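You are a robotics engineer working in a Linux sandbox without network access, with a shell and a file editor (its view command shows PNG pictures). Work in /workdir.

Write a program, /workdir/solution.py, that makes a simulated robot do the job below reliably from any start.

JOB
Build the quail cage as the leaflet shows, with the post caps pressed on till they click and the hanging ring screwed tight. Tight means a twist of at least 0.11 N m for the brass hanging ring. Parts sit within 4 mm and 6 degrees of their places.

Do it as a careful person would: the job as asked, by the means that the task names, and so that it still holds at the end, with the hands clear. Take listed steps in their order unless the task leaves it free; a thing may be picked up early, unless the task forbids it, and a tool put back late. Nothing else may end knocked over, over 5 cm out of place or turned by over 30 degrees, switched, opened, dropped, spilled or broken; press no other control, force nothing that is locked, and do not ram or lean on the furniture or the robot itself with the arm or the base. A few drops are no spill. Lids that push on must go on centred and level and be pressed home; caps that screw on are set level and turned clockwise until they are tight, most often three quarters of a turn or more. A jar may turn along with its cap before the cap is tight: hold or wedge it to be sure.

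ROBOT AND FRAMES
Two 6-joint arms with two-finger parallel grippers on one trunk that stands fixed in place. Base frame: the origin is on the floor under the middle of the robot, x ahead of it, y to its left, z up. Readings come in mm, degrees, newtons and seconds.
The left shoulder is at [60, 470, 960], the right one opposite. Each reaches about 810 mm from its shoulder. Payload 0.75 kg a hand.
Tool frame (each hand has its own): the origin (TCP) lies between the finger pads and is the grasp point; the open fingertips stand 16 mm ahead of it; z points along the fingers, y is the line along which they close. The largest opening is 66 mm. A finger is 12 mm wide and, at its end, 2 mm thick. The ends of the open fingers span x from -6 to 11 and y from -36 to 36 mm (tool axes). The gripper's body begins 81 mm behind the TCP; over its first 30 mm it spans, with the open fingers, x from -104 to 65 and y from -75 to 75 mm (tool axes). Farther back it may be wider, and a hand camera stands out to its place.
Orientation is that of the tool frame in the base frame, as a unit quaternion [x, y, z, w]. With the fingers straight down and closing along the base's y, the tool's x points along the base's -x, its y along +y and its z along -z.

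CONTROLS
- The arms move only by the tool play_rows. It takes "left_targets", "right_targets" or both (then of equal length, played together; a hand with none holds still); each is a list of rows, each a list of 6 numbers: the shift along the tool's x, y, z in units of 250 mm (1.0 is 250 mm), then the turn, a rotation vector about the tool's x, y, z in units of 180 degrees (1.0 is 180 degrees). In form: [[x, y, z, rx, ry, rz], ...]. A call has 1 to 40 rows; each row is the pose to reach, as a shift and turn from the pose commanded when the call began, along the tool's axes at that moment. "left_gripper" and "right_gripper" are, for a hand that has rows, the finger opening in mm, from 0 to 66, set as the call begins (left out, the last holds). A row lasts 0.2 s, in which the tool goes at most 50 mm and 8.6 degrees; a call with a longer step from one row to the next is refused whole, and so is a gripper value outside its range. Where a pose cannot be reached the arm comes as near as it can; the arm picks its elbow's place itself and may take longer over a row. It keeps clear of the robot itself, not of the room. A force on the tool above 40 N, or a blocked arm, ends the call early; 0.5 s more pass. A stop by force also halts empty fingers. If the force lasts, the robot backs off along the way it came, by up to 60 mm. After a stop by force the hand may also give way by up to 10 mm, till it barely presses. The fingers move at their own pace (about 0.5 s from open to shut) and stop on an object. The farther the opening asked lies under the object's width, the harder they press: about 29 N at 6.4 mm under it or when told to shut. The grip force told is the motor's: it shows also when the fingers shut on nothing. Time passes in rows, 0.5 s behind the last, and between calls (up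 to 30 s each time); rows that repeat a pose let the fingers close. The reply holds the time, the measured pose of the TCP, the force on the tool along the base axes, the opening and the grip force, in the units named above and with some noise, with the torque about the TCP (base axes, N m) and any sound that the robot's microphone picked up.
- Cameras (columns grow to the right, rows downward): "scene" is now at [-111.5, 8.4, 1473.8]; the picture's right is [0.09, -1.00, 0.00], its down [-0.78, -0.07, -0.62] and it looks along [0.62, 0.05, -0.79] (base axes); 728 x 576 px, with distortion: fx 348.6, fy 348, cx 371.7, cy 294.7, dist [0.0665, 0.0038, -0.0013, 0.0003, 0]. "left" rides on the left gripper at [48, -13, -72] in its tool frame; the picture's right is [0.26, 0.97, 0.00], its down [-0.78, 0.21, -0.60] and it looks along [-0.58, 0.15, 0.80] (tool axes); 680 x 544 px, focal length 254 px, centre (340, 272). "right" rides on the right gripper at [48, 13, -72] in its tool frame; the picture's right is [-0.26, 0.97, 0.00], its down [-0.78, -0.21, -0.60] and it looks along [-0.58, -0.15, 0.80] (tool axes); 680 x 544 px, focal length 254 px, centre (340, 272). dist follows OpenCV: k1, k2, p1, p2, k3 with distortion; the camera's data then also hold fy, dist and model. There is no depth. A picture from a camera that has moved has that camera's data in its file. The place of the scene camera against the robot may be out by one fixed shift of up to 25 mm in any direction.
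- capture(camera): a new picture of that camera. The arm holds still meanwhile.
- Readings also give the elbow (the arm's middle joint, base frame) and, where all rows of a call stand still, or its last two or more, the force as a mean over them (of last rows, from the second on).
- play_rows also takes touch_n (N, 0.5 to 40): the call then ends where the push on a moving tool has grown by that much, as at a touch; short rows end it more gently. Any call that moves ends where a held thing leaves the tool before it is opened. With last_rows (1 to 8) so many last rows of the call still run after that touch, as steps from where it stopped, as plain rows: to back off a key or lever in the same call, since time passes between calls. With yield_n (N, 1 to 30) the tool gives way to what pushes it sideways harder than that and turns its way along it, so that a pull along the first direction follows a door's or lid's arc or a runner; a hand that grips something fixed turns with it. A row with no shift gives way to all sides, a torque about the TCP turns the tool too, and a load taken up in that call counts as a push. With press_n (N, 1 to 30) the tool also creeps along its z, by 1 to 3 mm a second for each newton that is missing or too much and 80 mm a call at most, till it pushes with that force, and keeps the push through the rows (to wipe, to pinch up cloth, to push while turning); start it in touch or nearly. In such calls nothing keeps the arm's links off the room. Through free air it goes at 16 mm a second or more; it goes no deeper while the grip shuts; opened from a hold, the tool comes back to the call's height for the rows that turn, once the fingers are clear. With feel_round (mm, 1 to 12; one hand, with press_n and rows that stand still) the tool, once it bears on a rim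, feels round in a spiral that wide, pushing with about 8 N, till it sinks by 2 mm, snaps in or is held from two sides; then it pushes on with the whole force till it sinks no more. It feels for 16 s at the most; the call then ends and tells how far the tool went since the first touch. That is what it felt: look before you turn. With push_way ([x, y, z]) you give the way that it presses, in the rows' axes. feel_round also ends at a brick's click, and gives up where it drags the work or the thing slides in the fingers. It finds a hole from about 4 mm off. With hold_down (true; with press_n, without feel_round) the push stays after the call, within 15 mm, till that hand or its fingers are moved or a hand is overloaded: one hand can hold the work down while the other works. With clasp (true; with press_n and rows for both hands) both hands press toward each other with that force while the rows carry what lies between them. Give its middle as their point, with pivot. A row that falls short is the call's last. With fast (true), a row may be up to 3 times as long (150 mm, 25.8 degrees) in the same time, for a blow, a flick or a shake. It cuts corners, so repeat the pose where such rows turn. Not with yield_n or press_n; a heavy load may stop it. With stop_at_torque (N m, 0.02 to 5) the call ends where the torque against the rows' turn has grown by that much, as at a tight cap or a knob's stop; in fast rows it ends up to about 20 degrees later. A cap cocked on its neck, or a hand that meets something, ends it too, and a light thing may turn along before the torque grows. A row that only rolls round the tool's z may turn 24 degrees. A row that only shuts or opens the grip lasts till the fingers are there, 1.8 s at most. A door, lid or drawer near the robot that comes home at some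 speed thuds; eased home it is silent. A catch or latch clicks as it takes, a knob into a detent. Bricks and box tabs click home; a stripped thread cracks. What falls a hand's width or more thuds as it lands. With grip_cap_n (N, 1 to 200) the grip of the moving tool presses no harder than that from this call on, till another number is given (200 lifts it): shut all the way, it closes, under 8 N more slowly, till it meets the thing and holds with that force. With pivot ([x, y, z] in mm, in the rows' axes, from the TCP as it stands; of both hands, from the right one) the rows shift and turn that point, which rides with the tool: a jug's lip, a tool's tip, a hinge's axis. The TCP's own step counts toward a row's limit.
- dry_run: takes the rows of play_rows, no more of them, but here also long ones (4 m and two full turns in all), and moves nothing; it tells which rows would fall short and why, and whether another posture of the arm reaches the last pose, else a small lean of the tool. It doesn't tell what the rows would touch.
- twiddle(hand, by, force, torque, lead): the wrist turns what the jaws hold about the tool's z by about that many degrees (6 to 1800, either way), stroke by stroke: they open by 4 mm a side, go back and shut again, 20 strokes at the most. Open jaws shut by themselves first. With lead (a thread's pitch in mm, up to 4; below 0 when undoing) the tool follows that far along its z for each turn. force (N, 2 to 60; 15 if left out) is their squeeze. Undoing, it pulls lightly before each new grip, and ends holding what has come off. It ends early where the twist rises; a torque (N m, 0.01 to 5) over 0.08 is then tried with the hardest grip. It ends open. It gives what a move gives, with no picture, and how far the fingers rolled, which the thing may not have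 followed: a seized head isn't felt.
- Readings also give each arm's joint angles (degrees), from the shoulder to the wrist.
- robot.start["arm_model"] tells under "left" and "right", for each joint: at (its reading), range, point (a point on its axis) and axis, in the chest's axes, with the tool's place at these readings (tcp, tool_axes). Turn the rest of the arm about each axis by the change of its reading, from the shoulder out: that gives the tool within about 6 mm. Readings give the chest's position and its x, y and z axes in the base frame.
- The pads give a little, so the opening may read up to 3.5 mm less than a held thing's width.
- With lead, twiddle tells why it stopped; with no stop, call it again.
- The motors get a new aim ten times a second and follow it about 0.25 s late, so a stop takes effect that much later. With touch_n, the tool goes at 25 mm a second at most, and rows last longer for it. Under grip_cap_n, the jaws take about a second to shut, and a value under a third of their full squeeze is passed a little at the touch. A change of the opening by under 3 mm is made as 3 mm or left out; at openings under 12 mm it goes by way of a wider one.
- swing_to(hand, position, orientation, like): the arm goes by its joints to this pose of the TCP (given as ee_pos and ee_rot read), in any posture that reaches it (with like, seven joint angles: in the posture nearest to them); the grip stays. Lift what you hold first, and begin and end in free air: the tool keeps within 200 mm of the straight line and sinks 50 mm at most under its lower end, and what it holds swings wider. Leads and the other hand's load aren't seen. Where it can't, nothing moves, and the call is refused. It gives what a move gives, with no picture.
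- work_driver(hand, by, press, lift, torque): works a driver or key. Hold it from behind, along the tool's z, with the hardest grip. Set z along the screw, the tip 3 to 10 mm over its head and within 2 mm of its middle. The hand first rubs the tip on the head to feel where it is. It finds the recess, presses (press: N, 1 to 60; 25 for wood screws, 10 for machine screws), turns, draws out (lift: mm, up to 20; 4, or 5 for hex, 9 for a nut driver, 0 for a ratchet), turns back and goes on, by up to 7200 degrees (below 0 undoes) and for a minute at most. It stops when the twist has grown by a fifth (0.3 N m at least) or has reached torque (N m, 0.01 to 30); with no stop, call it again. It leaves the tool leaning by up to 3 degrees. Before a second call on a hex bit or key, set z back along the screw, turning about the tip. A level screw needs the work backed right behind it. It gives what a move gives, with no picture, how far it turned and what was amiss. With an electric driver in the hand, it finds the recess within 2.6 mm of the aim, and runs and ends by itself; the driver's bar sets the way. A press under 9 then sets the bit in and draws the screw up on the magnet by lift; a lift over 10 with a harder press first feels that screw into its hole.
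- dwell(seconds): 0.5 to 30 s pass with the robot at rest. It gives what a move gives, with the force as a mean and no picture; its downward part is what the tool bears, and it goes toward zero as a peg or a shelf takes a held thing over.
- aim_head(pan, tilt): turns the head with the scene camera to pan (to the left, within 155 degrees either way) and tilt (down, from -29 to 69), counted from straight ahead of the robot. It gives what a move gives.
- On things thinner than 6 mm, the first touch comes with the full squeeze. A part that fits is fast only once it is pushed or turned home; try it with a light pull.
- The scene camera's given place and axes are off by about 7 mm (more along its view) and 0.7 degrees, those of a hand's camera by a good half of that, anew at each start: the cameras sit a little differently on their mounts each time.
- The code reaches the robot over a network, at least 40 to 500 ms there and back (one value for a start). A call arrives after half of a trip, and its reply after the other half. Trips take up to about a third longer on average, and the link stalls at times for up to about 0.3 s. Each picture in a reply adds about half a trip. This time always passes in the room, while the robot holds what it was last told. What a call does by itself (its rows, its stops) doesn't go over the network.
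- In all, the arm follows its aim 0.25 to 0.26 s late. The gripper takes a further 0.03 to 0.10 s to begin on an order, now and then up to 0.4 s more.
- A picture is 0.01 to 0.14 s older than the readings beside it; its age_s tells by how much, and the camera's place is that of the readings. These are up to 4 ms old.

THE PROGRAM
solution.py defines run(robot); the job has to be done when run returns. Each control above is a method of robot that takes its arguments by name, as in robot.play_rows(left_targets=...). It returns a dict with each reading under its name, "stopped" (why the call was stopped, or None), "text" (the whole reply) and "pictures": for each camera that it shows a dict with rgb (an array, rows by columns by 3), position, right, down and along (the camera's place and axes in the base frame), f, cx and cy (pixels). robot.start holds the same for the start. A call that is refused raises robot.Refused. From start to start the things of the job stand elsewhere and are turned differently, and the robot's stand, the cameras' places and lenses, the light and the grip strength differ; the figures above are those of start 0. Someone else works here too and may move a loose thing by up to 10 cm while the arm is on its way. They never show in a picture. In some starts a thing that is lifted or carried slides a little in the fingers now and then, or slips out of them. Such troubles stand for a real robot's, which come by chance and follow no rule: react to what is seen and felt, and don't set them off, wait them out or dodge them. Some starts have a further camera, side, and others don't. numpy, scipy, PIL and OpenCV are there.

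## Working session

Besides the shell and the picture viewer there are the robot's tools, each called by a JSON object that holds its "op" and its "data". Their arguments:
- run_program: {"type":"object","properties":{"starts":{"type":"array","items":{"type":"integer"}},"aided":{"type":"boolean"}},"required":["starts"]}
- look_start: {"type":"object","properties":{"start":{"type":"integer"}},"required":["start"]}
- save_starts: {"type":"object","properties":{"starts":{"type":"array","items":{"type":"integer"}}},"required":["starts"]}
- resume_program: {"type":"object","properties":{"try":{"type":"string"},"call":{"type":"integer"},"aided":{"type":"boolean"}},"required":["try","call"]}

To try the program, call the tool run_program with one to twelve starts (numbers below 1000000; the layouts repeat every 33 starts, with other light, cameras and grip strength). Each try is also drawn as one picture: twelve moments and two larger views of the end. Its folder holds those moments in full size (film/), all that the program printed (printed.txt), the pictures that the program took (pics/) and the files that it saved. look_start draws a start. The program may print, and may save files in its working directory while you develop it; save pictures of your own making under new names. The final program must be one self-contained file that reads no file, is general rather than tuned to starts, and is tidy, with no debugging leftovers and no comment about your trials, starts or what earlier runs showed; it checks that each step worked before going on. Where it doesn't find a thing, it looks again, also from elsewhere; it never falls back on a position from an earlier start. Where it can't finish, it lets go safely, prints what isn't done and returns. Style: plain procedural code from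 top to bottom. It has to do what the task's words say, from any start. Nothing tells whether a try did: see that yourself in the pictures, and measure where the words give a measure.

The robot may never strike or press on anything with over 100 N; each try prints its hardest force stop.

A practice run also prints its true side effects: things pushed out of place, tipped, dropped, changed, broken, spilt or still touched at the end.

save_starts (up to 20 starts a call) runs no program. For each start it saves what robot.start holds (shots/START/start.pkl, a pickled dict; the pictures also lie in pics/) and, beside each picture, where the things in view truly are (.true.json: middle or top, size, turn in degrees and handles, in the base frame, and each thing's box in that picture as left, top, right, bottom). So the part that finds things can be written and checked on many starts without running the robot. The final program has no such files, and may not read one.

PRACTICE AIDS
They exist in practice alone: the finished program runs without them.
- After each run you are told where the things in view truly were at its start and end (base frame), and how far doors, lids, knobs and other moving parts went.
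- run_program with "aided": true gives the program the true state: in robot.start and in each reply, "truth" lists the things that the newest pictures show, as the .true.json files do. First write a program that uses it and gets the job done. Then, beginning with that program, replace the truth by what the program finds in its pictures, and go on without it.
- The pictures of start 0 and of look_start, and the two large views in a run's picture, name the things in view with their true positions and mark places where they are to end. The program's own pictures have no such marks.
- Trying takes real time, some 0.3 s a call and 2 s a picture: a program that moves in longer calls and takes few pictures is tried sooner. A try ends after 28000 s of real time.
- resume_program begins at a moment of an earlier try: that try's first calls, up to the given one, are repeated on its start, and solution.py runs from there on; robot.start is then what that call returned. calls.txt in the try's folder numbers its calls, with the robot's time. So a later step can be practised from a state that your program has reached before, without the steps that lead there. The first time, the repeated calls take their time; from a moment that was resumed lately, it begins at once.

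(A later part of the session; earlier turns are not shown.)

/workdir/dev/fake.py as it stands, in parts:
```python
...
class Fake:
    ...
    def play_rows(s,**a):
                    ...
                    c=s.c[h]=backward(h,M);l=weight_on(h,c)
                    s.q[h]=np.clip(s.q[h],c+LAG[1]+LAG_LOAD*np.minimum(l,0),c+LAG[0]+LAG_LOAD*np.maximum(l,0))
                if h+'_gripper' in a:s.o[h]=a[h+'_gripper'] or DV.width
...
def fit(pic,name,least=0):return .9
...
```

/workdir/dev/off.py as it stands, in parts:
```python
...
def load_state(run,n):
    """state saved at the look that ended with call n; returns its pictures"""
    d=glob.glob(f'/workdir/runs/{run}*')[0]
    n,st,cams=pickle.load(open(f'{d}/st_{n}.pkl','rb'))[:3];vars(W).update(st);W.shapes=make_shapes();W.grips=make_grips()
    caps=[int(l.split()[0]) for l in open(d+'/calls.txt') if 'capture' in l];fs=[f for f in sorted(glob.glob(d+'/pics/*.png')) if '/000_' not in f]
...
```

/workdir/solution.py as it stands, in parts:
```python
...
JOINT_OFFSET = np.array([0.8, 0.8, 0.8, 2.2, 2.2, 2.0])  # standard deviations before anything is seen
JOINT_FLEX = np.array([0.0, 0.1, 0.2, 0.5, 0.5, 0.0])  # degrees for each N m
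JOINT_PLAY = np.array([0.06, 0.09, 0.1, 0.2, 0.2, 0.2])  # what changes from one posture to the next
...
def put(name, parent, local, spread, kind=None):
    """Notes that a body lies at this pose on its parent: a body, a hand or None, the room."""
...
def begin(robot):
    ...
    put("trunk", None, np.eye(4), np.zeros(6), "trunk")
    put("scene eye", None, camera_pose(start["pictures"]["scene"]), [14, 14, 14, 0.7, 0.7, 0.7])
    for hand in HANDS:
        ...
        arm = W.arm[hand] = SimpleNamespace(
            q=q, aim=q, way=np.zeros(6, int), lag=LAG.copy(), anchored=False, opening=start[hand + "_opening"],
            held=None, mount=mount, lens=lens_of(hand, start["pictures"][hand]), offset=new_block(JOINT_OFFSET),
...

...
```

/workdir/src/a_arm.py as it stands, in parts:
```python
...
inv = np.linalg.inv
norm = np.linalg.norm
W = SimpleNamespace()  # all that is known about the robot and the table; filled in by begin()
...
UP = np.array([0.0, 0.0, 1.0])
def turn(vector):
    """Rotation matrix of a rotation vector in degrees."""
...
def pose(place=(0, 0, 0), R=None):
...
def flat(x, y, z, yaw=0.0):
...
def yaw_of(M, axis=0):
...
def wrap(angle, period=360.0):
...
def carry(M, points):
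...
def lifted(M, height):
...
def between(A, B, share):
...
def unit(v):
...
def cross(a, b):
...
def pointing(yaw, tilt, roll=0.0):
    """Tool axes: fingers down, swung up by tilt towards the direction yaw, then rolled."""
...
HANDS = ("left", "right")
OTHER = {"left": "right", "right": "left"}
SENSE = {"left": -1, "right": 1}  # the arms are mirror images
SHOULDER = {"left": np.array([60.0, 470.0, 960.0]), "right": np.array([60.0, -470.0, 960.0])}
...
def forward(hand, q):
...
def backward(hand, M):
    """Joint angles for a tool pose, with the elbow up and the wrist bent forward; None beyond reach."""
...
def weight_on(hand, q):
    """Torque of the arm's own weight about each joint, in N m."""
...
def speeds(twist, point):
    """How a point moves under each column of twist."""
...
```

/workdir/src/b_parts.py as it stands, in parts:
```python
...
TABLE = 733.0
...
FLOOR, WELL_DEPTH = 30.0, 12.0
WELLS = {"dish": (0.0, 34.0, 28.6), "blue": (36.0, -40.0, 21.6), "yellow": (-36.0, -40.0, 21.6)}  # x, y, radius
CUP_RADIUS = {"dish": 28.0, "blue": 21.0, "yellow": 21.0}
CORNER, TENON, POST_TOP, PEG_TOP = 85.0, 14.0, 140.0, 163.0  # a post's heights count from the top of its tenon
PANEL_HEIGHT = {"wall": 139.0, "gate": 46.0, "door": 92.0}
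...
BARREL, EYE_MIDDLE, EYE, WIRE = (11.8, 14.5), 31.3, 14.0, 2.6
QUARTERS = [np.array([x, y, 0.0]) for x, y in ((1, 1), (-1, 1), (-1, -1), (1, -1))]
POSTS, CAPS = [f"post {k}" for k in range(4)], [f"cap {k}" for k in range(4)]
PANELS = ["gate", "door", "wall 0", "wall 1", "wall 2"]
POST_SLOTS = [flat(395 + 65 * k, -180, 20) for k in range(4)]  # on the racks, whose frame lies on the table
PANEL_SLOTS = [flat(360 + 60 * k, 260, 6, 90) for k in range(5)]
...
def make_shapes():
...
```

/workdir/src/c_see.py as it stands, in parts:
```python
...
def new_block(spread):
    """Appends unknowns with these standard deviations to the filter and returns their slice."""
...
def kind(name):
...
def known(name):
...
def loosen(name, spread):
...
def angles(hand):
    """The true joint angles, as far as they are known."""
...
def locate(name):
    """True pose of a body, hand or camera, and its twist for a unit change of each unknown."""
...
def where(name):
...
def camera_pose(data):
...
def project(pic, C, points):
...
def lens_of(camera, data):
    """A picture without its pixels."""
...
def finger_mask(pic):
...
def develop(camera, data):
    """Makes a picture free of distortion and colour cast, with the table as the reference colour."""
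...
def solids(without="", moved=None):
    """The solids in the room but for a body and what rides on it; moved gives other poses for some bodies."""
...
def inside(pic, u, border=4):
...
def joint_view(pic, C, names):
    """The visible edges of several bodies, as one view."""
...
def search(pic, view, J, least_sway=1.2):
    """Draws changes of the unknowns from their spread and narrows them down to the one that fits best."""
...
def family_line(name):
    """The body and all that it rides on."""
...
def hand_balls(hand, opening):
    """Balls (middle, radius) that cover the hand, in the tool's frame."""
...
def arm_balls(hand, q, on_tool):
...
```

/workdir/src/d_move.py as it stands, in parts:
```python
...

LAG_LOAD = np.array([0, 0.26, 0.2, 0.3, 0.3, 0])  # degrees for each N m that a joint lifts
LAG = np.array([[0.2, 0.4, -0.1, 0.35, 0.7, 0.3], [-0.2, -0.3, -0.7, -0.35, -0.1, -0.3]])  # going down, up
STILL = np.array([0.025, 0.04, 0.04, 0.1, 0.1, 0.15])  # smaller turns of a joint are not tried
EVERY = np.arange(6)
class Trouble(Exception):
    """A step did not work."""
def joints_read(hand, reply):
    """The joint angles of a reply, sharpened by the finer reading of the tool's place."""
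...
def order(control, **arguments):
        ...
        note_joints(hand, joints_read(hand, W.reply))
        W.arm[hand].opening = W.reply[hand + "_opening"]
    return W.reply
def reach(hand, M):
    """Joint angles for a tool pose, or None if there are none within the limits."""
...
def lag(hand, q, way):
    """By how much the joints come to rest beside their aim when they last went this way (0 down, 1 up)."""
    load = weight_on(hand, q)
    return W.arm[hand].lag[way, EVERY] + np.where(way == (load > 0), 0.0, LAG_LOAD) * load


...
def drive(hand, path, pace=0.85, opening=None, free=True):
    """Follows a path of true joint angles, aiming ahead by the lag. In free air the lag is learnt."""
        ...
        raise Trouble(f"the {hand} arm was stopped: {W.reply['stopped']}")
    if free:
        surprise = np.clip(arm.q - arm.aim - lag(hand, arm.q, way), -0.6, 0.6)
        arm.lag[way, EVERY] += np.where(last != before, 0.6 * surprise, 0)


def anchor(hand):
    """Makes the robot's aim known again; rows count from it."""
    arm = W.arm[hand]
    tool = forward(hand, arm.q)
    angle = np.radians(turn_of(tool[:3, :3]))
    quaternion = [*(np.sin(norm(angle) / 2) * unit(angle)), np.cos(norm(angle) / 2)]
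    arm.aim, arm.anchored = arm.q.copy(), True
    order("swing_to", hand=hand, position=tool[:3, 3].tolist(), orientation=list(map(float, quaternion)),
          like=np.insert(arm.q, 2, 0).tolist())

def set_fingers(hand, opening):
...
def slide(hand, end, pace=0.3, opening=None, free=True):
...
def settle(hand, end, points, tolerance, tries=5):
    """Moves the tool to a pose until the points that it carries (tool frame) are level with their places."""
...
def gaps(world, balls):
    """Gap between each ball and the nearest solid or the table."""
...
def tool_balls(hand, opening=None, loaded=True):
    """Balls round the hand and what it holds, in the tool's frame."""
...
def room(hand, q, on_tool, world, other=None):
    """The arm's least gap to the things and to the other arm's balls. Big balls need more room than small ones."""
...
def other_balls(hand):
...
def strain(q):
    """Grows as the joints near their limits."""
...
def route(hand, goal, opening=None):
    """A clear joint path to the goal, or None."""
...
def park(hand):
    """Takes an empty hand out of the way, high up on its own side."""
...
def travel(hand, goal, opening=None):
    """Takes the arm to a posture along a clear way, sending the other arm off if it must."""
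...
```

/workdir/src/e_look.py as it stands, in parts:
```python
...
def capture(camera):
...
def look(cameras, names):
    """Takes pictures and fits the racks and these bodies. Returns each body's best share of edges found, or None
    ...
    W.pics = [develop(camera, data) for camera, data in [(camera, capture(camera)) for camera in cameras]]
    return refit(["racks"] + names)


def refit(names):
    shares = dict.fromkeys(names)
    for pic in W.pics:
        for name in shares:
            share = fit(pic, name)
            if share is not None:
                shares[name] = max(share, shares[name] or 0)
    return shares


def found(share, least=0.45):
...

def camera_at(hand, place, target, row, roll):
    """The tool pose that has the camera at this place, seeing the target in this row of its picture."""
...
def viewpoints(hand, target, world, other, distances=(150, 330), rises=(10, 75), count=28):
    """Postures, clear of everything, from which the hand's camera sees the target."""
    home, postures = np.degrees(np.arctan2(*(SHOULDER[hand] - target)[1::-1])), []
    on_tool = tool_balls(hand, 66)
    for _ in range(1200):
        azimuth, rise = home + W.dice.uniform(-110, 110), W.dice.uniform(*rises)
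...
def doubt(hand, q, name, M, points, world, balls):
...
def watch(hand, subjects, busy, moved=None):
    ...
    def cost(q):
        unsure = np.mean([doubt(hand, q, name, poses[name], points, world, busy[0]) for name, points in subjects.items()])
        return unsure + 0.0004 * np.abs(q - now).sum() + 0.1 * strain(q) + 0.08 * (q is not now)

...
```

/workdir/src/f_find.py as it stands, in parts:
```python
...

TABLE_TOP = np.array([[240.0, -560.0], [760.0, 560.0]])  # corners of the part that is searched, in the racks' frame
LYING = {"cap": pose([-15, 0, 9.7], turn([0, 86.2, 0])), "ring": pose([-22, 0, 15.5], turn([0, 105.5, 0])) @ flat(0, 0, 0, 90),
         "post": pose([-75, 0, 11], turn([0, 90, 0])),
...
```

View /workdir/v/a.png

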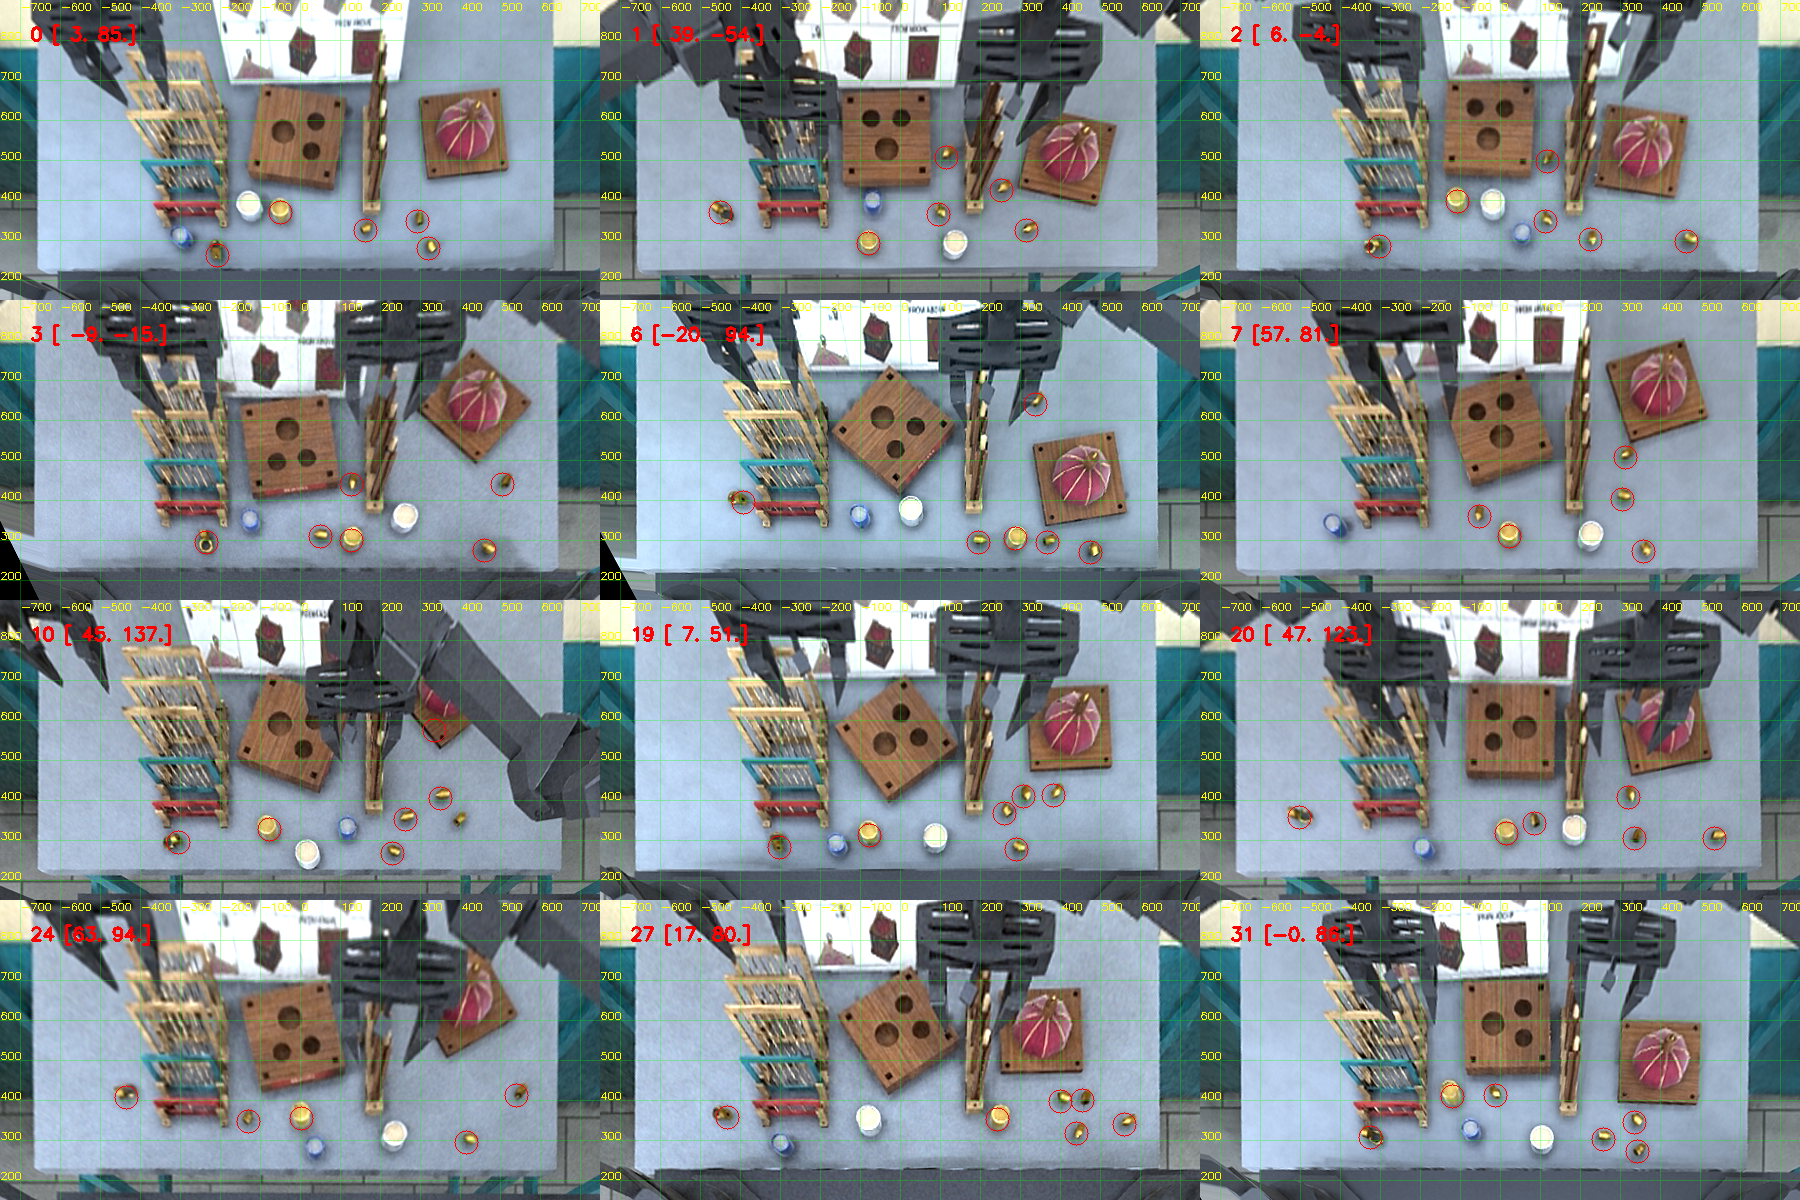

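```bash
cd /workdir; python3 dev/lagfit.py runs/008_start0 2>&1 | tail -15; python3 - <<'E'
import re
def sub(f,a,b,n=1):
    s=open(f).read();assert a in s,(f,a);open(f,'w').write(s.replace(a,b) if n==0 else s.replace(a,b,n))
f='src/d_move.py'
sub(f,'''LAG_LOAD = np.array([0, 0.26, 0.2, 0.3, 0.3, 0])  # degrees for each N m that a joint lifts
LAG = np.array([[0.2, 0.4, -0.1, 0.35, 0.7, 0.3], [-0.2, -0.3, -0.7, -0.35, -0.1, -0.3]])  # going down, up
''','''LAG = np.array([[0.15, 0.5, 0.72, 0.15, 0.3, 0.1], [-0.15, -0.1, -0.25, -0.15, -0.2, -0.1]])  # going down, going up
LAG_LOAD = np.array([[0, 0.3, 0, 1.0, 1.2, 0], [0, 0.07, 0, 1.0, 1.2, 0]])  # more degrees for each N m
''')
sub(f,'''    load = weight_on(hand, q)
    return W.arm[hand].lag[way, EVERY] + np.where(way == (load > 0), 0.0, LAG_LOAD) * load
''','''    arm = W.arm[hand]
    return (arm.lag + arm.local_lag * fading(q, arm.q) + LAG_LOAD * weight_on(hand, q))[way, EVERY]


def fading(q, before):
    return np.exp(-np.abs(q - before).sum() / 40)
''')
sub(f,'''    if free:
        surprise = np.clip(arm.q - arm.aim - lag(hand, arm.q, way), -0.6, 0.6)
        arm.lag[way, EVERY] += np.where(last != before, 0.6 * surprise, 0)
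''','''    arm.local_lag *= fading(arm.q, before)
    if free:
        surprise = np.where(last != before, np.clip(arm.q - arm.aim - lag(hand, arm.q, way), -0.5, 0.5), 0)
        arm.lag[way, EVERY] += 0.15 * surprise
        arm.local_lag[way, EVERY] += 0.5 * surprise
        arm.lag, arm.local_lag = np.clip(arm.lag, LAG - 0.8, LAG + 0.8), np.clip(arm.local_lag, -0.7, 0.7)
''')
sub('src/z_run.py','lag=LAG.copy(), anchored','lag=LAG.copy(), local_lag=0 * LAG, anchored')
sub('dev/fake.py','np.clip(s.q[h],c+LAG[1]+LAG_LOAD*np.minimum(l,0),c+LAG[0]+LAG_LOAD*np.maximum(l,0))','np.clip(s.q[h],c+LAG[1]+LAG_LOAD[1]*l,c+LAG[0]+LAG_LOAD[0]*l)')
f='src/e_look.py'
sub(f,'''    return refit(["racks"] + names)
''','''    for pic in W.pics:
        still = [name for name in ["racks"] + names if pic.camera not in family_line(name)]
        view = joint_view(pic, where(pic.eye), still)
        if len(view.u) > 40:
            W.x += search(pic, view, locate("racks")[1] - locate(pic.eye)[1], 5.0)
    return refit(["racks"] + names)
''')
sub(f,'''    on_tool = tool_balls(hand, 66)
    for _ in range(1200):''','''    on_tool = tool_balls(hand, 66) + [0, 0, 0, 1.5 * unsure(hand)]
    for _ in range(400 + 30 * count):''')
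sub(f,'''def camera_at(''','''def unsure(hand):
    """How far (mm) the tool may be from where it is thought to be among the things."""
    J = speeds(locate(hand)[1] - locate("racks")[1], where(hand)[:3, 3])
    return np.trace(J @ W.P @ J.T) ** 0.5


def camera_at(''')
sub(f,'''        unsure = np.mean([doubt(hand, q, name, poses[name], points, world, busy[0]) for name, points in subjects.items()])
        return unsure +''','''        doubts = [doubt(hand, q, name, poses[name], points, world, busy[0]) for name, points in subjects.items()]
        return np.mean(doubts) +''')
f='src/f_find.py'
sub(f,'[[240.0, -560.0], [760.0, 560.0]]','[[240.0, -600.0], [770.0, 630.0]]')
open(f,'a').write('''def cells_seen(pic, C, cells):
    u, near = project(pic, C, cells), norm(cells - C[:3, 3], axis=1) < 430
    k = np.clip(u, 0, pic.size - 1).astype(int)
    return near & inside(pic, u, 25) & ((cells - C[:3, 3]) @ C[:3, 2] > 60) & ~covered(pic, C)[k[:, 1], k[:, 0]]


def go_over(hands, cells, weight):
    """Takes one of these hands to where its camera sees most of the weighted cells, and returns that hand."""
    world, options = solids(), []
    for hand in hands:
        arm, other, now = W.arm[hand], other_balls(hand), angles(hand)
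        chance = weight * (norm(cells - SHOULDER[hand], axis=1) < 800) + 1e-9
        for cell in W.dice.choice(cells, 10, p=chance / chance.sum()):
            for q in viewpoints(hand, cell, world, other, (220, 390), (45, 88), 3):
                worth = weight[cells_seen(arm.lens, forward(hand, q) @ arm.mount, cells)].sum()
                options.append((worth / (1 + np.abs(q - now).sum() / 600 + 0.5 * strain(q)), hand, q))
    for _, hand, q in sorted(options, key=lambda option: -option[0])[:8]:
        path = route(hand, q, 66)
        if path is not None:
            drive(hand, path, opening=66)
            return hand
    raise Trouble("no way to a view of the table")


def hunt(names, hints=(), first=()):
    """Looks over the table until these parts are found, first near the hints and first with the hands first."""
    cells = carry(where("racks"), shifts_within(*np.ptp(TABLE_TOP, axis=0) / 2, 16) + [*TABLE_TOP.mean(0), 12])
    cells = cells[gaps(solids(), np.c_[cells, np.full(len(cells), 5)]) > 0]
    fresh, liked, hints = np.ones(len(cells)), np.ones(len(cells)), list(hints)
    for count in range(len(first) + 12):
        if not missing(names) and count >= len(first):
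            return
        for hint in hints:
            liked = np.maximum(liked, 40 * np.exp(-0.5 * (norm((cells - hint)[:, :2], axis=1) / 30) ** 2))
        free = [hand for hand in HANDS if not W.arm[hand].held]
        hand = go_over(first[count:count + 1] or free, cells, fresh * liked)
        parts = [name for name in PARTS if known(name) and family_line(name)[-1] not in HANDS]
        shares, pic = look([hand], parts), W.pics[0]
        hints = []
        if unsure(hand) < 8:
            for name in set(names) & set(parts) - set(POSTS + PANELS):
                W.bodies[name].present = shares[name] is None or shares[name] > 0.25
            hints = discover(pic, names)
            fresh[cells_seen(pic, where(pic.eye), cells)] *= 0.08
    if missing(names):
        raise Trouble("not found: " + ", ".join(missing(names)))


''')
sub('src/b_parts.py','''POST_SLOTS =''','''SMALL = [*WELLS, "ring", *CAPS]
PARTS = ["floor", "roof", *POSTS, *PANELS, *SMALL]
POST_SLOTS =''')
E
cat > src/g_handle.py <<'E'
# ---------------------------------------------------------------- planning grasps

ROUND = range(0, 360, 15)
PAD_X, BACK = 2.7, 45.0  # the middle of the pads in the tool's frame; the length of the straight approach


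def grasps_at(points, yaws, tilts, best_tilt, width, depth=9.0, rolls=(0, 180), cost=0.0):
    """Grasps: tool poses in a part's frame, with their costs. The pads meet the points depth ahead of the TCP."""
    return [SimpleNamespace(pose=pose(point - R @ [PAD_X, 0, depth], R), point=point, width=width,
                            wide=min(width + 18, 66), ajar=min(width + 13, 66),
                            cost=cost + abs(tilt - best_tilt) / 60 + abs(point[0]) / 80)
            for point in np.array(points, float) for yaw in yaws for tilt in tilts
            for R in [pointing(yaw, tilt, roll) for roll in rolls]]


def make_grasps():
    grasps = {name: grasps_at([(0, 0, 24)], ROUND, (0, 12, 24, 36, 48), 0, 2 * r) for name, r in CUP_RADIUS.items()}
    grasps["post"] = grasps_at([(0, 0, POST_TOP - 22)], range(0, 360, 90), range(20, 100, 10), 35, 22, 6)
    for name, h in PANEL_HEIGHT.items():
        grasps[name] = grasps_at([(x, 0, h - 6) for x in range(-48, 49, 16)], (0, 180), range(0, 70, 10), 0, 6, 11)
    grasps["roof"] = grasps_at([(0, 0, 62)], ROUND, (0, 10, 20, 30, 40, 50), 0, 25)
    grasps["cap"] = (grasps_at([(0, 0, 12)], ROUND, range(0, 141, 8), 48, 20.5, 11)
                     + grasps_at([(0, 0, 15.5)], ROUND, [90], 90, 31.5, 10, (90, 270), 1.5))
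    grasps["ring"] = (grasps_at([(0, 0, EYE_MIDDLE)], (90, 270), range(54, 141, 6), 64, 2 * (EYE + WIRE), 12)
                      + grasps_at([(0, 0, 7)], (90, 270), range(60, 141, 10), 105, 2 * BARREL[0], 10, cost=0.3)
                      + grasps_at([(0, 0, 9)], (0, 180), (0,), 0, 2 * BARREL[0], 10))
    return grasps


def awkwardness(hand, tool, rise, on_tool, world, open_world=None):
    """The cost of working at a tool pose, coming along the fingers and leaving upward or the reverse."""
    poses = [tool, lifted(tool, rise), tool @ pose([0, 0, -BACK]), tool @ pose([0, 0, -15]), lifted(tool, rise / 2)]
    postures, gap = [], 25.0
    for M in poses:
        postures.append(reach(hand, M))
        if postures[-1] is None or np.abs(postures[-1] - postures[0]).max() > 75:
            return np.inf
    for k, q in enumerate(postures):
        gap = min(gap, room(hand, q, on_tool, world if k in (1, 4) or open_world is None else open_world))
        if gap < 1.0:
            return np.inf
    return max(map(strain, postures)) + max(1 - gap / 10, 0)


def seat_for(hand, grasp, job, world, memory):
    """The cheapest seat for a part held in this grasp: cost, the seat's number, and the height to let go at."""
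    on_tool, options = hand_balls(hand, grasp.ajar), []
    for k, seat in enumerate(job.seats()):
        tool = seat @ grasp.pose
        key = hand, grasp.ajar, np.rint(tool * [20, 20, 20, 0.5]).astype(int).tobytes()
        if key not in memory:
            memory[key] = np.inf, 0
            for drop in job.drops if reach(hand, lifted(tool, job.hover)) is not None else ():
                cost = awkwardness(hand, lifted(tool, drop), job.hover - drop, on_tool, world)
                if cost < np.inf:
                    memory[key] = cost + drop / 20, drop
                    break
        options.append((memory[key][0], k, memory[key][1]))
    return min(options, default=(np.inf, 0, 0))


def ways_to_take(job, M):
    """The hands and grasps, cheapest first, that may take a part lying at the pose M, judged by reach alone."""
    options = []
    for grasp in filter(job.suits, W.grasps[kind(job.name)]):
        tool = M @ grasp.pose
        if abs(tool[2, 1]) < 0.4 and tool[2, 2] < 0.02:
            cost, postures = grasp.cost + 3 * abs(tool[2, 1]), [(hand, reach(hand, tool)) for hand in HANDS]
            options += [(cost + strain(q), cost, hand, grasp) for hand, q in postures if q is not None]
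    return sorted(options, key=lambda option: option[0])


def rise_of(name):
    """How far a part is lifted straight up to come free."""
    return 45 if name in PANELS else 35


def plan(job):
    """The best hand and grasp for taking a part to one of the job's seats, or None."""
    name, best, memory = job.name, None, {}
    M, world, open_world = where(name), solids(without=name), solids()
    for least, cost, hand, grasp in ways_to_take(job, M):
        if best and least > best.cost - 0.15:
            break
        cost += awkwardness(hand, M @ grasp.pose, rise_of(name), hand_balls(hand, grasp.wide), world,
                            world if name in CAPS + ["ring"] else open_world)
        if cost < (best.cost if best else np.inf):
            placing, seat, drop = seat_for(hand, grasp, job, world, memory)
            if cost + placing < (best.cost if best else np.inf):
                best = SimpleNamespace(cost=cost + placing, hand=hand, grasp=grasp, seat=seat, drop=drop)
    return best


# ---------------------------------------------------------------- taking and setting down

TIPS = [(PAD_X, 0, 12)]
SLIP = np.array([0.8, 0.1, 0.8, 0.2, 1.0, 0.2])  # how a part may shift in the fingers between two looks
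NUDGE = np.array([1.0, 1.0, 0.1, 0.1, 0.1, 1.5])  # and how on the table


def landmarks():
    return ["floor"] + [name for name in W.placed if name in POSTS + ["roof"]]


def holder(name):
    return next((hand for hand in HANDS if W.arm[hand].held == name), None)


def spot(name, cameras, spread, others=()):
    """Looks at a part, and further round if it is not where it was. Tells whether it was seen."""
    loosen(name, spread)
    shares = look(cameras, list(dict.fromkeys([*landmarks(), *others, name])))
    for other in ["floor", *others]:
        if other != name and shares[other] is not None and not found(shares[other]):
            loosen(other, NUDGE * [2, 2, 0, 0, 0, 1])
            refit([other])
    for factor in (3, 8):
        if not found(shares[name]):
            loosen(name, factor * spread)
            shares = refit([name])
    return found(shares[name])


def lose(name):
    """Forgets where a part is, and looks for it in the last pictures."""
    W.hints, W.bodies[name].present = [where(name)[:3, 3]], False
    for pic in W.pics:
        W.hints += discover(pic, [name])


def take(name, hand, grasp):
    """Closes the fingers, which stand open before the part, on it."""
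    arm = W.arm[hand]
    for distance in (BACK, 22):
        if distance < BACK:
            slide(hand, where(name) @ grasp.pose @ pose([0, 0, -distance]))
        if not spot(name, [hand], NUDGE):
            lose(name)
            raise Trouble(f"the {name} is not where it was")
    tool = where(name) @ grasp.pose
    settle(hand, tool @ pose([0, 0, -16]), TIPS, 1.5, 2)
    slide(hand, tool, 0.2)
    settle(hand, tool, TIPS, 0.9, 3)
    set_fingers(hand, 0)
    if not grasp.width - 5 < arm.opening < grasp.width + 3:
        raise Trouble(f"the fingers missed the {name}")
    local = inv(where(hand)) @ where(name)
    point, across = carry(local, grasp.point), local[:3, :3] @ grasp.pose[:3, 1]
    R = turn(np.degrees(cross(across, np.array([0, 1.0, 0])))) @ local[:3, :3]
    arm.held, arm.grasp = name, grasp
    put(name, hand, pose(point * [1, 0, 1] - R @ grasp.point, R), [1, 0.4, 1, 1, 1.5, 1])


def post_observer(hand, job, grasp, number, drop):
    """Takes the other hand to where it will see the part go in."""
    seat = job.seats()[number]
    poses = [lifted(seat, job.entry + 7), lifted(seat, job.hover), lifted(seat, drop), where(job.name)]
    busy = [arm_balls(hand, backward(hand, M @ grasp.pose), hand_balls(hand, grasp.ajar)) for M in poses]
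    keys = carry(lifted(seat, job.entry), job.keys)
    subjects = {mate: keys[[norm(keys - where(mate)[:3, 3], axis=1).argmin()]] for mate in job.mates}
    watch(OTHER[hand], {**subjects, job.name: keys}, busy, {job.name: poses[0]})


def fetch(job, choice):
    name, hand, grasp = job.name, choice.hand, choice.grasp
    travel(hand, reach(hand, where(name) @ grasp.pose @ pose([0, 0, -BACK])), grasp.wide)
    if job.mates:
        post_observer(hand, job, grasp, choice.seat, choice.drop)
    take(name, hand, grasp)
    slide(hand, lifted(where(hand), rise_of(name)), 0.2, free=False)


def tool_for(hand, seat):
    """The tool pose that has the held part at the seat."""
    return seat @ inv(where(W.arm[hand].held)) @ where(hand)


def height_over(name, seat):
    return where(name)[2, 3] - seat[2, 3]


def lower(hand, job, seat, end):
    """Lowers the held part in steps to the height end over its seat. Returns the height at which it came to rest."""
    name = job.name
    heights = [job.entry + 2.5, job.entry, job.entry - 2.5, job.entry - 5.5, job.entry - 10]
    heights = [h for h in heights if h > end + 2] + list(np.arange(end + 2, job.entry - 14, 30)[::-1]) + [end - 0.5]
    for height in heights:
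        if height < job.entry - 6:
            seat = pose((where(name) - seat)[:3, 3] * [0.7, 0.7, 0]) @ seat
        slide(hand, tool_for(hand, lifted(seat, height)), 0.2, free=height > job.entry + 2)
        if height_over(name, seat) > height + 2.5:
            break
    return height_over(name, seat)


def set_down(hand, job):
    """Carries the held part to a seat and lowers it in. Returns the seat's number."""
    name, arm, cameras = job.name, W.arm[hand], [hand, OTHER[hand]] if job.mates else [hand]
    spot(name, [hand], SLIP)
    held = SimpleNamespace(pose=inv(where(name)) @ where(hand), ajar=arm.grasp.ajar)
    cost, number, drop = min(seat_for(hand, grasp, job, solids(without=name), {}) for grasp in (held, arm.grasp))
    goal = reach(hand, tool_for(hand, lifted(job.seats()[number], job.hover)))
    if cost == np.inf or goal is None:
        raise Trouble(f"the {name} cannot be brought to its place")
    travel(hand, goal)
    spot(name, cameras, SLIP, job.mates)
    for _ in range(4):
        if job.mates:
            slide(hand, tool_for(hand, lifted(job.seats()[number], job.entry + 7)))
            spot(name, cameras, SLIP / 2, job.mates)
        seat, keys = job.seats()[number], carry(inv(where(hand)) @ where(name), job.keys)
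        settle(hand, tool_for(hand, lifted(seat, job.entry + 5)), keys, 0.8 if job.mates else 2, 4)
        if job.fasten(hand, seat) if job.fasten else lower(hand, job, seat, drop) < drop + 2.5:
            return number
        slide(hand, tool_for(hand, lifted(seat, job.entry + 12)), 0.2, free=False)
        loosen("floor", NUDGE / 2)
    raise Trouble(f"the {name} does not go into its place")


def let_go(hand, parent, M, spread):
    """Opens the fingers and draws them back; the part is then taken to lie at the pose M."""
    arm, name = W.arm[hand], W.arm[hand].held
    set_fingers(hand, arm.grasp.ajar)
    arm.held = None
    put(name, parent, inv(where(parent)) @ M, spread)
    slide(hand, where(hand) @ pose([0, 0, -BACK]), free=arm.anchored)
    if not arm.anchored:
        anchor(hand)


def bring(job, choice):
    """Takes a part, sets it down on one of the job's seats and checks that it stays there."""
    name = job.name
    if not holder(name):
        fetch(job, choice)
    hand = holder(name)
    number = set_down(hand, job)
    let_go(hand, job.base, job.seats()[number], job.play)
    loosen("floor", NUDGE / 2)
    if not spot(name, [hand, OTHER[hand]] if job.mates else [hand], np.multiply(job.play, 0.5), job.mates):
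        lose(name)
        raise Trouble(f"the {name} did not stay in its place")
    if job.mates and norm(carry(where(name), job.keys) - carry(job.seats()[number], job.keys), axis=1).max() > 4:
        raise Trouble(f"the {name} is not fully in its place")


def deliver(name, stages):
    """Does the first of the jobs that stages() gives. The later ones lay the part so that earlier ones can be done."""
    allowed = 9
    for _ in range(4):
        hunt([name], W.hints)
        for rank, job in enumerate(stages()[:allowed]):
            choice = None if holder(name) else plan(job)
            if choice or holder(name) and job.suits(W.arm[holder(name)].grasp) and rank == W.rank:
                break
        else:
            break
        W.rank = allowed = rank
        bring(job, choice)
        if rank == 0:
            return
    raise Trouble(f"no grasp brings the {name} to its place")


E
cat > src/h_job.py <<'E'
# ---------------------------------------------------------------- making room

def new_job(name, seats, entry, base="floor", mates=(), keys=((0, 0, 0),), hover=None, drops=(0,),
            play=(0.5, 0.5, 1, 0.5, 0.5, 1), suits=bool, fasten=None):
    """A part and where it is to go. seats() gives the poses that will do; entry is the height over the seat at
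    which it meets its mates, with its points keys; it is carried in at the height hover and may be let go at the
    heights drops; play is how much it may then lie off its seat on the body base. suits(grasp) sifts the grasps,
    and fasten(hand, seat) puts it on where lowering alone does not."""
    return SimpleNamespace(name=name, seats=seats, entry=entry, base=base, mates=list(mates), keys=np.array(keys, float),
                           hover=hover or entry + 18, drops=drops, play=play, suits=suits, fasten=fasten)


def spun(M, yaws):
    return [M @ flat(0, 0, 0, yaw) for yaw in yaws]


def building_place():
    """Where both arms reach round the cage: between the racks, at the front edge of the table. The gate goes in
    with the left arm, so on the right half of the table the cage is turned with its front towards that arm."""
    racks, yaw = where("racks"), yaw_of(where("floor"))
    y = np.clip(90.0, racks[1, 3] - 35, racks[1, 3] + 60)
    yaws = [yaw + wrap(square - yaw) for square in ((180, 270) if y < 70 else (0, 90, 180, 270))]
    return flat(racks[0, 3] + 338, y, TABLE + FLOOR, min(yaws, key=lambda square: abs(square - yaw)))


def floor_way():
    """Poses of the floor from where it lies to the building place. It is turned in the middle of the lane."""
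    floor, racks = where("floor"), where("racks")
    stops, twist = [floor, W.site], abs(wrap(yaw_of(W.site) - yaw_of(floor)))
    if twist > 8:
        x = np.clip(floor[0, 3] - 60, racks[0, 3] + 385, racks[0, 3] + 470)
        square = yaw_of(floor) - wrap(yaw_of(floor) - yaw_of(W.site), 90)
        stops[1:1] = [flat(x, racks[1, 3] + 10, TABLE + FLOOR, square)] if floor[0, 3] > racks[0, 3] + 470 else []
        stops[-1:-1] = [flat(min(x, racks[0, 3] + 400), racks[1, 3] + 10, TABLE + FLOOR, yaw_of(W.site))]
    way = [floor]
    for a, b in zip(stops, stops[1:]):
        count = int(norm((b - a)[:3, 3]) / 22 + abs(wrap(yaw_of(b) - yaw_of(a))) / 7) + 1
        way += [between(a, b, k / count) for k in range(1, count + 1)]
    return way


def off_the_floor(point, poses):
    """Least distance of a point from the floor at these poses."""
    return min(norm(np.maximum(np.abs(carry(inv(M), point)[:2]) - 105, 0)) for M in poses)


def free_spots(name, hand, near, wanted):
    """A few wanted places on the table with room for the hand, the nearest to the point near first."""
    world = solids(without=name)
    spots = carry(where("racks"), [(x, y, 0) for x in range(280, 600, 20) for y in range(-560, 590, 20)])
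    inward = unit((SHOULDER[hand] - spots) * [1, 1, 0])
    for height, radius, lean in ((30, 55, 0), (110, 70, 0), (170, 85, 0), (100, 70, 85))[:3 if name in WELLS else 4]:
        balls = np.c_[spots + height * UP + lean * inward, np.full(len(spots), radius)]
        clear = gaps(world, balls) >= min(height - radius, 0) - 0.01
        spots, inward = spots[clear], inward[clear]
    chosen = []
    for place in sorted(filter(wanted, spots), key=lambda place: norm(place - near)):
        if len(chosen) < 5 and all(norm(place - other) > 45 for other in chosen):
            chosen.append(place)
    return chosen


def distance_from(hand, point):
    return norm((point - SHOULDER[hand])[:2])


def own_side(hand, point, least=90):
    """Whether a point lies beside the cage on the side of this hand."""
    return SENSE[hand] * (W.site[1, 3] - point[1]) > 105 + least and distance_from(hand, point) < 620


def lay_job(name, hand, near, wanted, standing=False):
    """Lays a small part on a free spot, caps and ring with their heads towards the hand's shoulder."""
    seats = []
    for place in free_spots(name, hand, near, wanted):
        if standing or name in WELLS:
            seats += spun(pose(place), ROUND)
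        else:
            yaw = np.degrees(np.arctan2(*(SHOULDER[hand] - place)[1::-1]))
            rests = spun(LYING[kind(name)], (0, 180) if name == "ring" else ROUND)
            level = max(rests, key=lambda rest: rest[2, :2] @ where(name)[2, :2] if name == "ring" or
                        abs(where(name)[2, 2]) < 0.7 else 0)
            seats += [flat(*place, yaw + more) @ level for more in (0, -15, 15, -30, 30)]
    return new_job(name, lambda: seats, 0.0, base=None, hover=35, play=(2, 2, 0.2, 0.2, 0.2, 5))


def side_job(name, hand, standing=False):
    """Lays a small part on the hand's side, out of the way of the floor."""
    way, least = floor_way(), 240 if name in WELLS else 380
    return lay_job(name, hand, where(name)[:3, 3] * [0.5, 1, 1] + [150, 0, 0], standing=standing, wanted=lambda place: (
        own_side(hand, place, 45 if name in WELLS else 90) and least < distance_from(hand, place) < 570
        and off_the_floor(place, way) > 50))


def middle_job(name, hand):
    """Lays a small part where the hand can take it over from the other one."""
    return lay_job(name, hand, np.array([300, 0, TABLE]), lambda place: distance_from(hand, place) < 650)


def nearer_hand(name):
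    return min(HANDS, key=lambda hand: distance_from(hand, where(name)[:3, 3]))


def in_the_way(name):
    point = middle_ball(name, where(name))[0, :3]
    return (off_the_floor(point, floor_way()[1:]) < min(off_the_floor(point, [where("floor")]) - 3, breadth(name) / 2 + 14)
            or off_the_floor(point, [W.site]) < (50 if name in WELLS else 75))


def clear_away(name, hand=None):
    """Takes a small part out of the floor's way, or to the side of a given hand."""
    hunt([name], W.hints)
    if holder(name) or in_the_way(name) or hand and not own_side(hand, where(name)[:3, 3], 50):
        hands = [hand] if hand else sorted(HANDS, key=lambda side: side != nearer_hand(name))

        def stages():
            jobs = [side_job(name, side) for side in hands]
            seats = [seat for job in jobs for seat in job.seats()]
            jobs[0].seats = lambda: seats
            return [jobs[0], middle_job(name, hands[0])]

        deliver(name, stages)


def pinch_floor(way):
    """The hand and grasp on the wood between two wells that take the floor farthest along its way."""
    world, options, wells = solids(without="floor"), [], np.array(list(WELLS.values()))
    for a, b in zip(wells, np.roll(wells, 1, axis=0)):
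        across, width = unit((b - a) * [1, 1, 0]), norm((b - a)[:2]) - a[2] - b[2]
        point, yaw = a * [1, 1, 0] + across * (a[2] + width / 2) - 9 * UP, np.degrees(np.arctan2(*across[1::-1]))
        for grasp in grasps_at([point], (yaw - 90, yaw + 90), range(0, 50, 8), 0, width, 16):
            for hand in HANDS:
                costs, on_tool = [], hand_balls(hand, grasp.wide)
                for M in way:
                    cost = awkwardness(hand, M @ grasp.pose, 10, on_tool, world)
                    if cost == np.inf:
                        break
                    costs.append(cost)
                if len(costs) > 1:
                    options.append((grasp.cost + max(costs) - 4 * len(costs) / len(way), hand, grasp))
    if not options:
        raise Trouble("no grasp moves the floor")
    return min(options, key=lambda option: option[0])[1:]


def floor_is_placed():
    return norm((where("floor") - W.site)[:2, 3]) < 7 and abs(wrap(yaw_of(where("floor")) - yaw_of(W.site))) < 4


def pull_floor(hand, grasp):
    """Draws the pinched floor along its way in short legs, as long as the pinch and the reach allow."""
    world, on_tool = solids(without="floor"), hand_balls(hand, grasp.wide)
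    for _ in range(12):
        hold = inv(where("floor")) @ where(hand)
        slip = yaw_of(hold @ inv(grasp.pose))
        if floor_is_placed() or abs(slip) > 12:
            return
        hold = pose([*hold[:2, 3], grasp.pose[2, 3] - 1.5], turn([0, 0, slip]) @ grasp.pose[:3, :3])
        tools = [M @ hold for M in floor_way()[1:4]]
        costs = [awkwardness(hand, tool, 10, on_tool, world) for tool in tools] + [np.inf]
        tools = tools[:costs.index(np.inf)]
        if not tools:
            return
        drive(hand, [backward(hand, tool) for tool in tools], 0.25, free=False)
        moved = where(hand) @ inv(hold)
        put("floor", None, flat(*moved[:2, 3], TABLE + FLOOR, yaw_of(moved)), [2, 2, 0.2, 0, 0, 3])
        if not spot("floor", [hand], NUDGE * [1, 1, 0, 0, 0, 1.5]):
            return


def draw_floor():
    """Pinches the wood between two wells and draws the floor to the building place."""
    for _ in range(7):
        hunt(["floor"], W.hints)
        if floor_is_placed():
            return
        hand, grasp = pinch_floor(floor_way())
        travel(hand, reach(hand, where("floor") @ grasp.pose @ pose([0, 0, -BACK])), grasp.wide)
        if spot("floor", [hand], NUDGE):
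            settle(hand, where("floor") @ grasp.pose @ pose([0, 0, -16]), TIPS, 1.5, 3)
            slide(hand, where("floor") @ grasp.pose, 0.2)
            set_fingers(hand, 0)
            if abs(W.arm[hand].opening - grasp.width) < 7:
                pull_floor(hand, grasp)
            set_fingers(hand, grasp.ajar)
            slide(hand, where(hand) @ pose([0, 0, -BACK]))
        if not spot("floor", [hand], 2 * NUDGE):
            lose("floor")
    raise Trouble("the floor does not come to the building place")


# ---------------------------------------------------------------- the steps of the leaflet

def cup_job(name):
    x, y, _ = WELLS[name]
    return new_job(name, lambda: spun(where("floor") @ pose([x, y, -WELL_DEPTH]), ROUND), WELL_DEPTH,
                   mates=["floor"], hover=WELL_DEPTH + 36)


def post_job(name, corner):
    return new_job(name, lambda: spun(where("floor") @ pose(CORNER * QUARTERS[corner]), range(0, 360, 90)), TENON,
                   mates=["floor"], keys=[(0, 0, -TENON)], hover=TENON + 32, play=(0.3, 0.3, 1, 1, 1, 1.5))


def panel_job(name, corners, rest=0.0):
    posts = [W.post_at[corner] for corner in corners]

    def seats():
        a, b = (carry(where(post), [0, 0, POST_TOP]) for post in posts)
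        yaw = np.degrees(np.arctan2(*(b - a)[1::-1]))
        return spun(flat(*(a + b)[:2] / 2, where("floor")[2, 3] + rest, yaw), (0, 180))

    return new_job(name, seats, POST_TOP - rest, mates=posts, keys=[(-78, 0, 0), (78, 0, 0)],
                   hover=PEG_TOP - rest + 12, drops=range(0, 70, 8), play=(0.7, 0.7, 2, 0.7, 0.3, 0.5))


def roof_job():
    posts = [W.post_at[corner] for corner in range(4)]

    def seats():
        floor = where("floor")
        pegs = carry(inv(floor), [carry(where(post), [0, 0, PEG_TOP]) for post in posts])
        twist = np.degrees(np.mean([cross(corner, peg)[2] for corner, peg in zip(QUARTERS, pegs)]) / (2 * CORNER))
        return spun(floor @ flat(*pegs.mean(0)[:2], POST_TOP, twist), range(0, 360, 90))

    return new_job("roof", seats, PEG_TOP - POST_TOP, mates=posts, keys=CORNER * np.array(QUARTERS),
                   play=(0.7, 0.7, 1, 0.3, 0.3, 0.4))


def place(job):
    deliver(job.name, lambda: [job])
    W.placed.append(job.name)


def corner_point(corner):
    return carry(where("floor"), CORNER * QUARTERS[corner])


def place_post():
    """Puts the nearest post into the free socket that is hardest to reach."""
    name = next(post for post in POSTS if post not in W.placed)
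    free = [corner for corner in range(4) if corner not in W.post_at]
    corner = max(free, key=lambda k: distance_from("right", corner_point(k)))
    place(post_job(name, corner))
    W.post_at[corner] = name


SIDES = {"left": (1, 2), "back": (0, 1), "right": (3, 0), "front": (2, 3)}


def place_wall(side):
    """Slides a wall in. The wall that is farthest off in its rack is kept for the side that suits it best."""
    walls = [name for name in PANELS[2:] if name not in W.placed]
    if len(walls) > 1 and not any(map(holder, walls)):
        sides = list(SIDES)[list(SIDES).index(side):3]
        plans = [plan(panel_job(walls[-1], SIDES[other])) for other in sides]
        if np.argmin([choice.cost if choice else np.inf for choice in plans]) == 0:
            walls.reverse()
    place(panel_job(max(walls, key=lambda wall: holder(wall) is not None), SIDES[side]))


E
cat > src/z_run.py <<'E'
# ---------------------------------------------------------------- the whole job

def begin(robot):
    start = robot.start
    W.robot, W.x, W.P, W.bodies, W.arm = robot, np.zeros(0), np.zeros((0, 0)), {}, {}
    W.placed, W.post_at, W.hints, W.pics, W.rank = [], {}, [], [], 0
    W.shapes, W.grasps, W.dice = make_shapes(), make_grasps(), np.random.default_rng(0)
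    W.gain = {camera: np.ones(3) for camera in HANDS + ("scene",)}
    put("trunk", None, np.eye(4), np.zeros(6))
    put("scene eye", None, camera_pose(start["pictures"]["scene"]), [14, 14, 14, 0.7, 0.7, 0.7])
    for hand in HANDS:
        q = joints_read(hand, start)
        mount = inv(forward(hand, q)) @ camera_pose(start["pictures"][hand])
        arm = W.arm[hand] = SimpleNamespace(
            q=q, aim=q, way=np.zeros(6, int), lag=LAG.copy(), local_lag=0 * LAG, anchored=False, held=None, grasp=None,
            opening=start[hand + "_opening"], mount=mount, lens=lens_of(hand, start["pictures"][hand]),
            offset=new_block(JOINT_OFFSET), flex=new_block(JOINT_FLEX), play=new_block(JOINT_PLAY))
        put(hand + " eye", hand, mount, [4.5, 4.5, 5.5, 0.35, 0.35, 0.35])
        arm.lens.hidden = finger_mask(arm.lens)


def survey():
    """Finds all parts, and with them the errors of the arms."""
    for hand in HANDS:
        anchor(hand)
        park(hand)
        if not W.arm[hand].lens.slopes:
            pic = develop(hand, capture(hand))
            fit(pic, hand)
            W.arm[hand].lens.hidden = finger_mask(pic)
    pic = develop("scene", capture("scene"))
    if not find_racks(pic):
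        raise Trouble("the racks are not found")
    for name in ("roof", "floor"):
        discover(pic, [name])
    hunt(PARTS, [place for name in ("cap", "dish", "blue") for place in blobs(pic, name)], first=HANDS * 3)
    W.site = building_place()


def make_room():
    """Clears the floor's way. Each arm gets a cap, and the ring goes to the arm that can stand over the roof."""
    hands = {"ring": min(HANDS, key=lambda hand: distance_from(hand, W.site[:3, 3]))}
    for hand in HANDS:
        hands[min((cap for cap in CAPS if cap not in hands), key=lambda cap: distance_from(hand, where(cap)[:3, 3]))] = hand
    for name in sorted(SMALL, key=lambda name: (name in hands, name not in WELLS)):
        attempt(clear_away, name, hands.get(name))


def recover():
    """Frees the hands after a step that did not work."""
    for hand in HANDS:
        arm = W.arm[hand]
        if arm.held and arm.opening < arm.grasp.width - 5:
            name, arm.held = arm.held, None
            W.hints, W.bodies[name].present = [where(name)[:3, 3]], False
            W.bodies[name].parent = None
        if not arm.held and arm.opening < 60:
            set_fingers(hand, min(arm.opening + 14, 66))
        if room(hand, angles(hand), tool_balls(hand), solids(without=hand)) < 12:
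            slide(hand, lifted(where(hand), 25) if arm.held else where(hand) @ pose([0, 0, -30]), free=False)
        if not arm.anchored:
            anchor(hand)


def attempt(step, *arguments):
    """Does a step, with up to three more tries."""
    for _ in range(3):
        try:
            return step(*arguments)
        except Trouble as trouble:
            print("Trying again:", trouble)
            recover()
    return step(*arguments)


def build():
    for name in WELLS:
        if name not in W.placed:
            attempt(place, cup_job(name))
    for _ in range(4 - len(W.post_at)):
        attempt(place_post)
    for side in list(SIDES)[sum(name in W.placed for name in PANELS):3]:
        attempt(place_wall, side)
    for job in (panel_job("gate", SIDES["front"]), panel_job("door", SIDES["front"], PANEL_HEIGHT["gate"]), roof_job()):
        if job.name not in W.placed:
            attempt(place, job)
E
sed -i 's/W\.grips=make_grips()/W.grasps=make_grasps()/' dev/off.py dev/hook.py; sed -i "s/'grips'/'grasps'/" dev/hook.py
```

```text
joint 2 way 0 big 1 n 12 load 3.11+-0.46 lag [0.77 0.25] rms 0.30
joint 2 way 1 big 0 n 18 load 2.24+-0.57 lag [-0.27  0.15] rms 0.18
joint 2 way 1 big 1 n 6 load 2.74+-0.63 lag [-0.14 -0.15] rms 0.05
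joint 3 way 0 big 0 n 11 load 0.01+-0.04 lag [-0.03 -1.05] rms 0.11
joint 3 way 0 big 1 n 6 load 0.07+-0.14 lag [0.18 1.56] rms 0.07
joint 3 way 1 big 0 n 9 load 0.01+-0.05 lag [-0.04  0.87] rms 0.10
joint 3 way 1 big 1 n 7 load -0.13+-0.19 lag [-0.15  0.94] rms 0.18
joint 4 way 0 big 0 n 19 load -0.03+-0.09 lag [0.29 0.84] rms 0.19
joint 4 way 0 big 1 n 12 load 0.00+-0.10 lag [0.33 1.56] rms 0.20
joint 4 way 1 big 0 n 3 load -0.07+-0.02 lag [-0.11  4.11] rms 0.05
joint 4 way 1 big 1 n 9 load 0.02+-0.12 lag [-0.23 -0.17] rms 0.17
joint 5 way 0 big 0 n 14 load -0.00+-0.00 lag [   0.02 -222.37] rms 0.16
joint 5 way 0 big 1 n 7 load -0.00+-0.01 lag [ 0.03 14.33] rms 0.21
joint 5 way 1 big 0 n 11 load -0.00+-0.00 lag [ -0.03 -29.28] rms 0.19
joint 5 way 1 big 1 n 6 load 0.01+-0.01 lag [-0.22 12.23] rms 0.15
```

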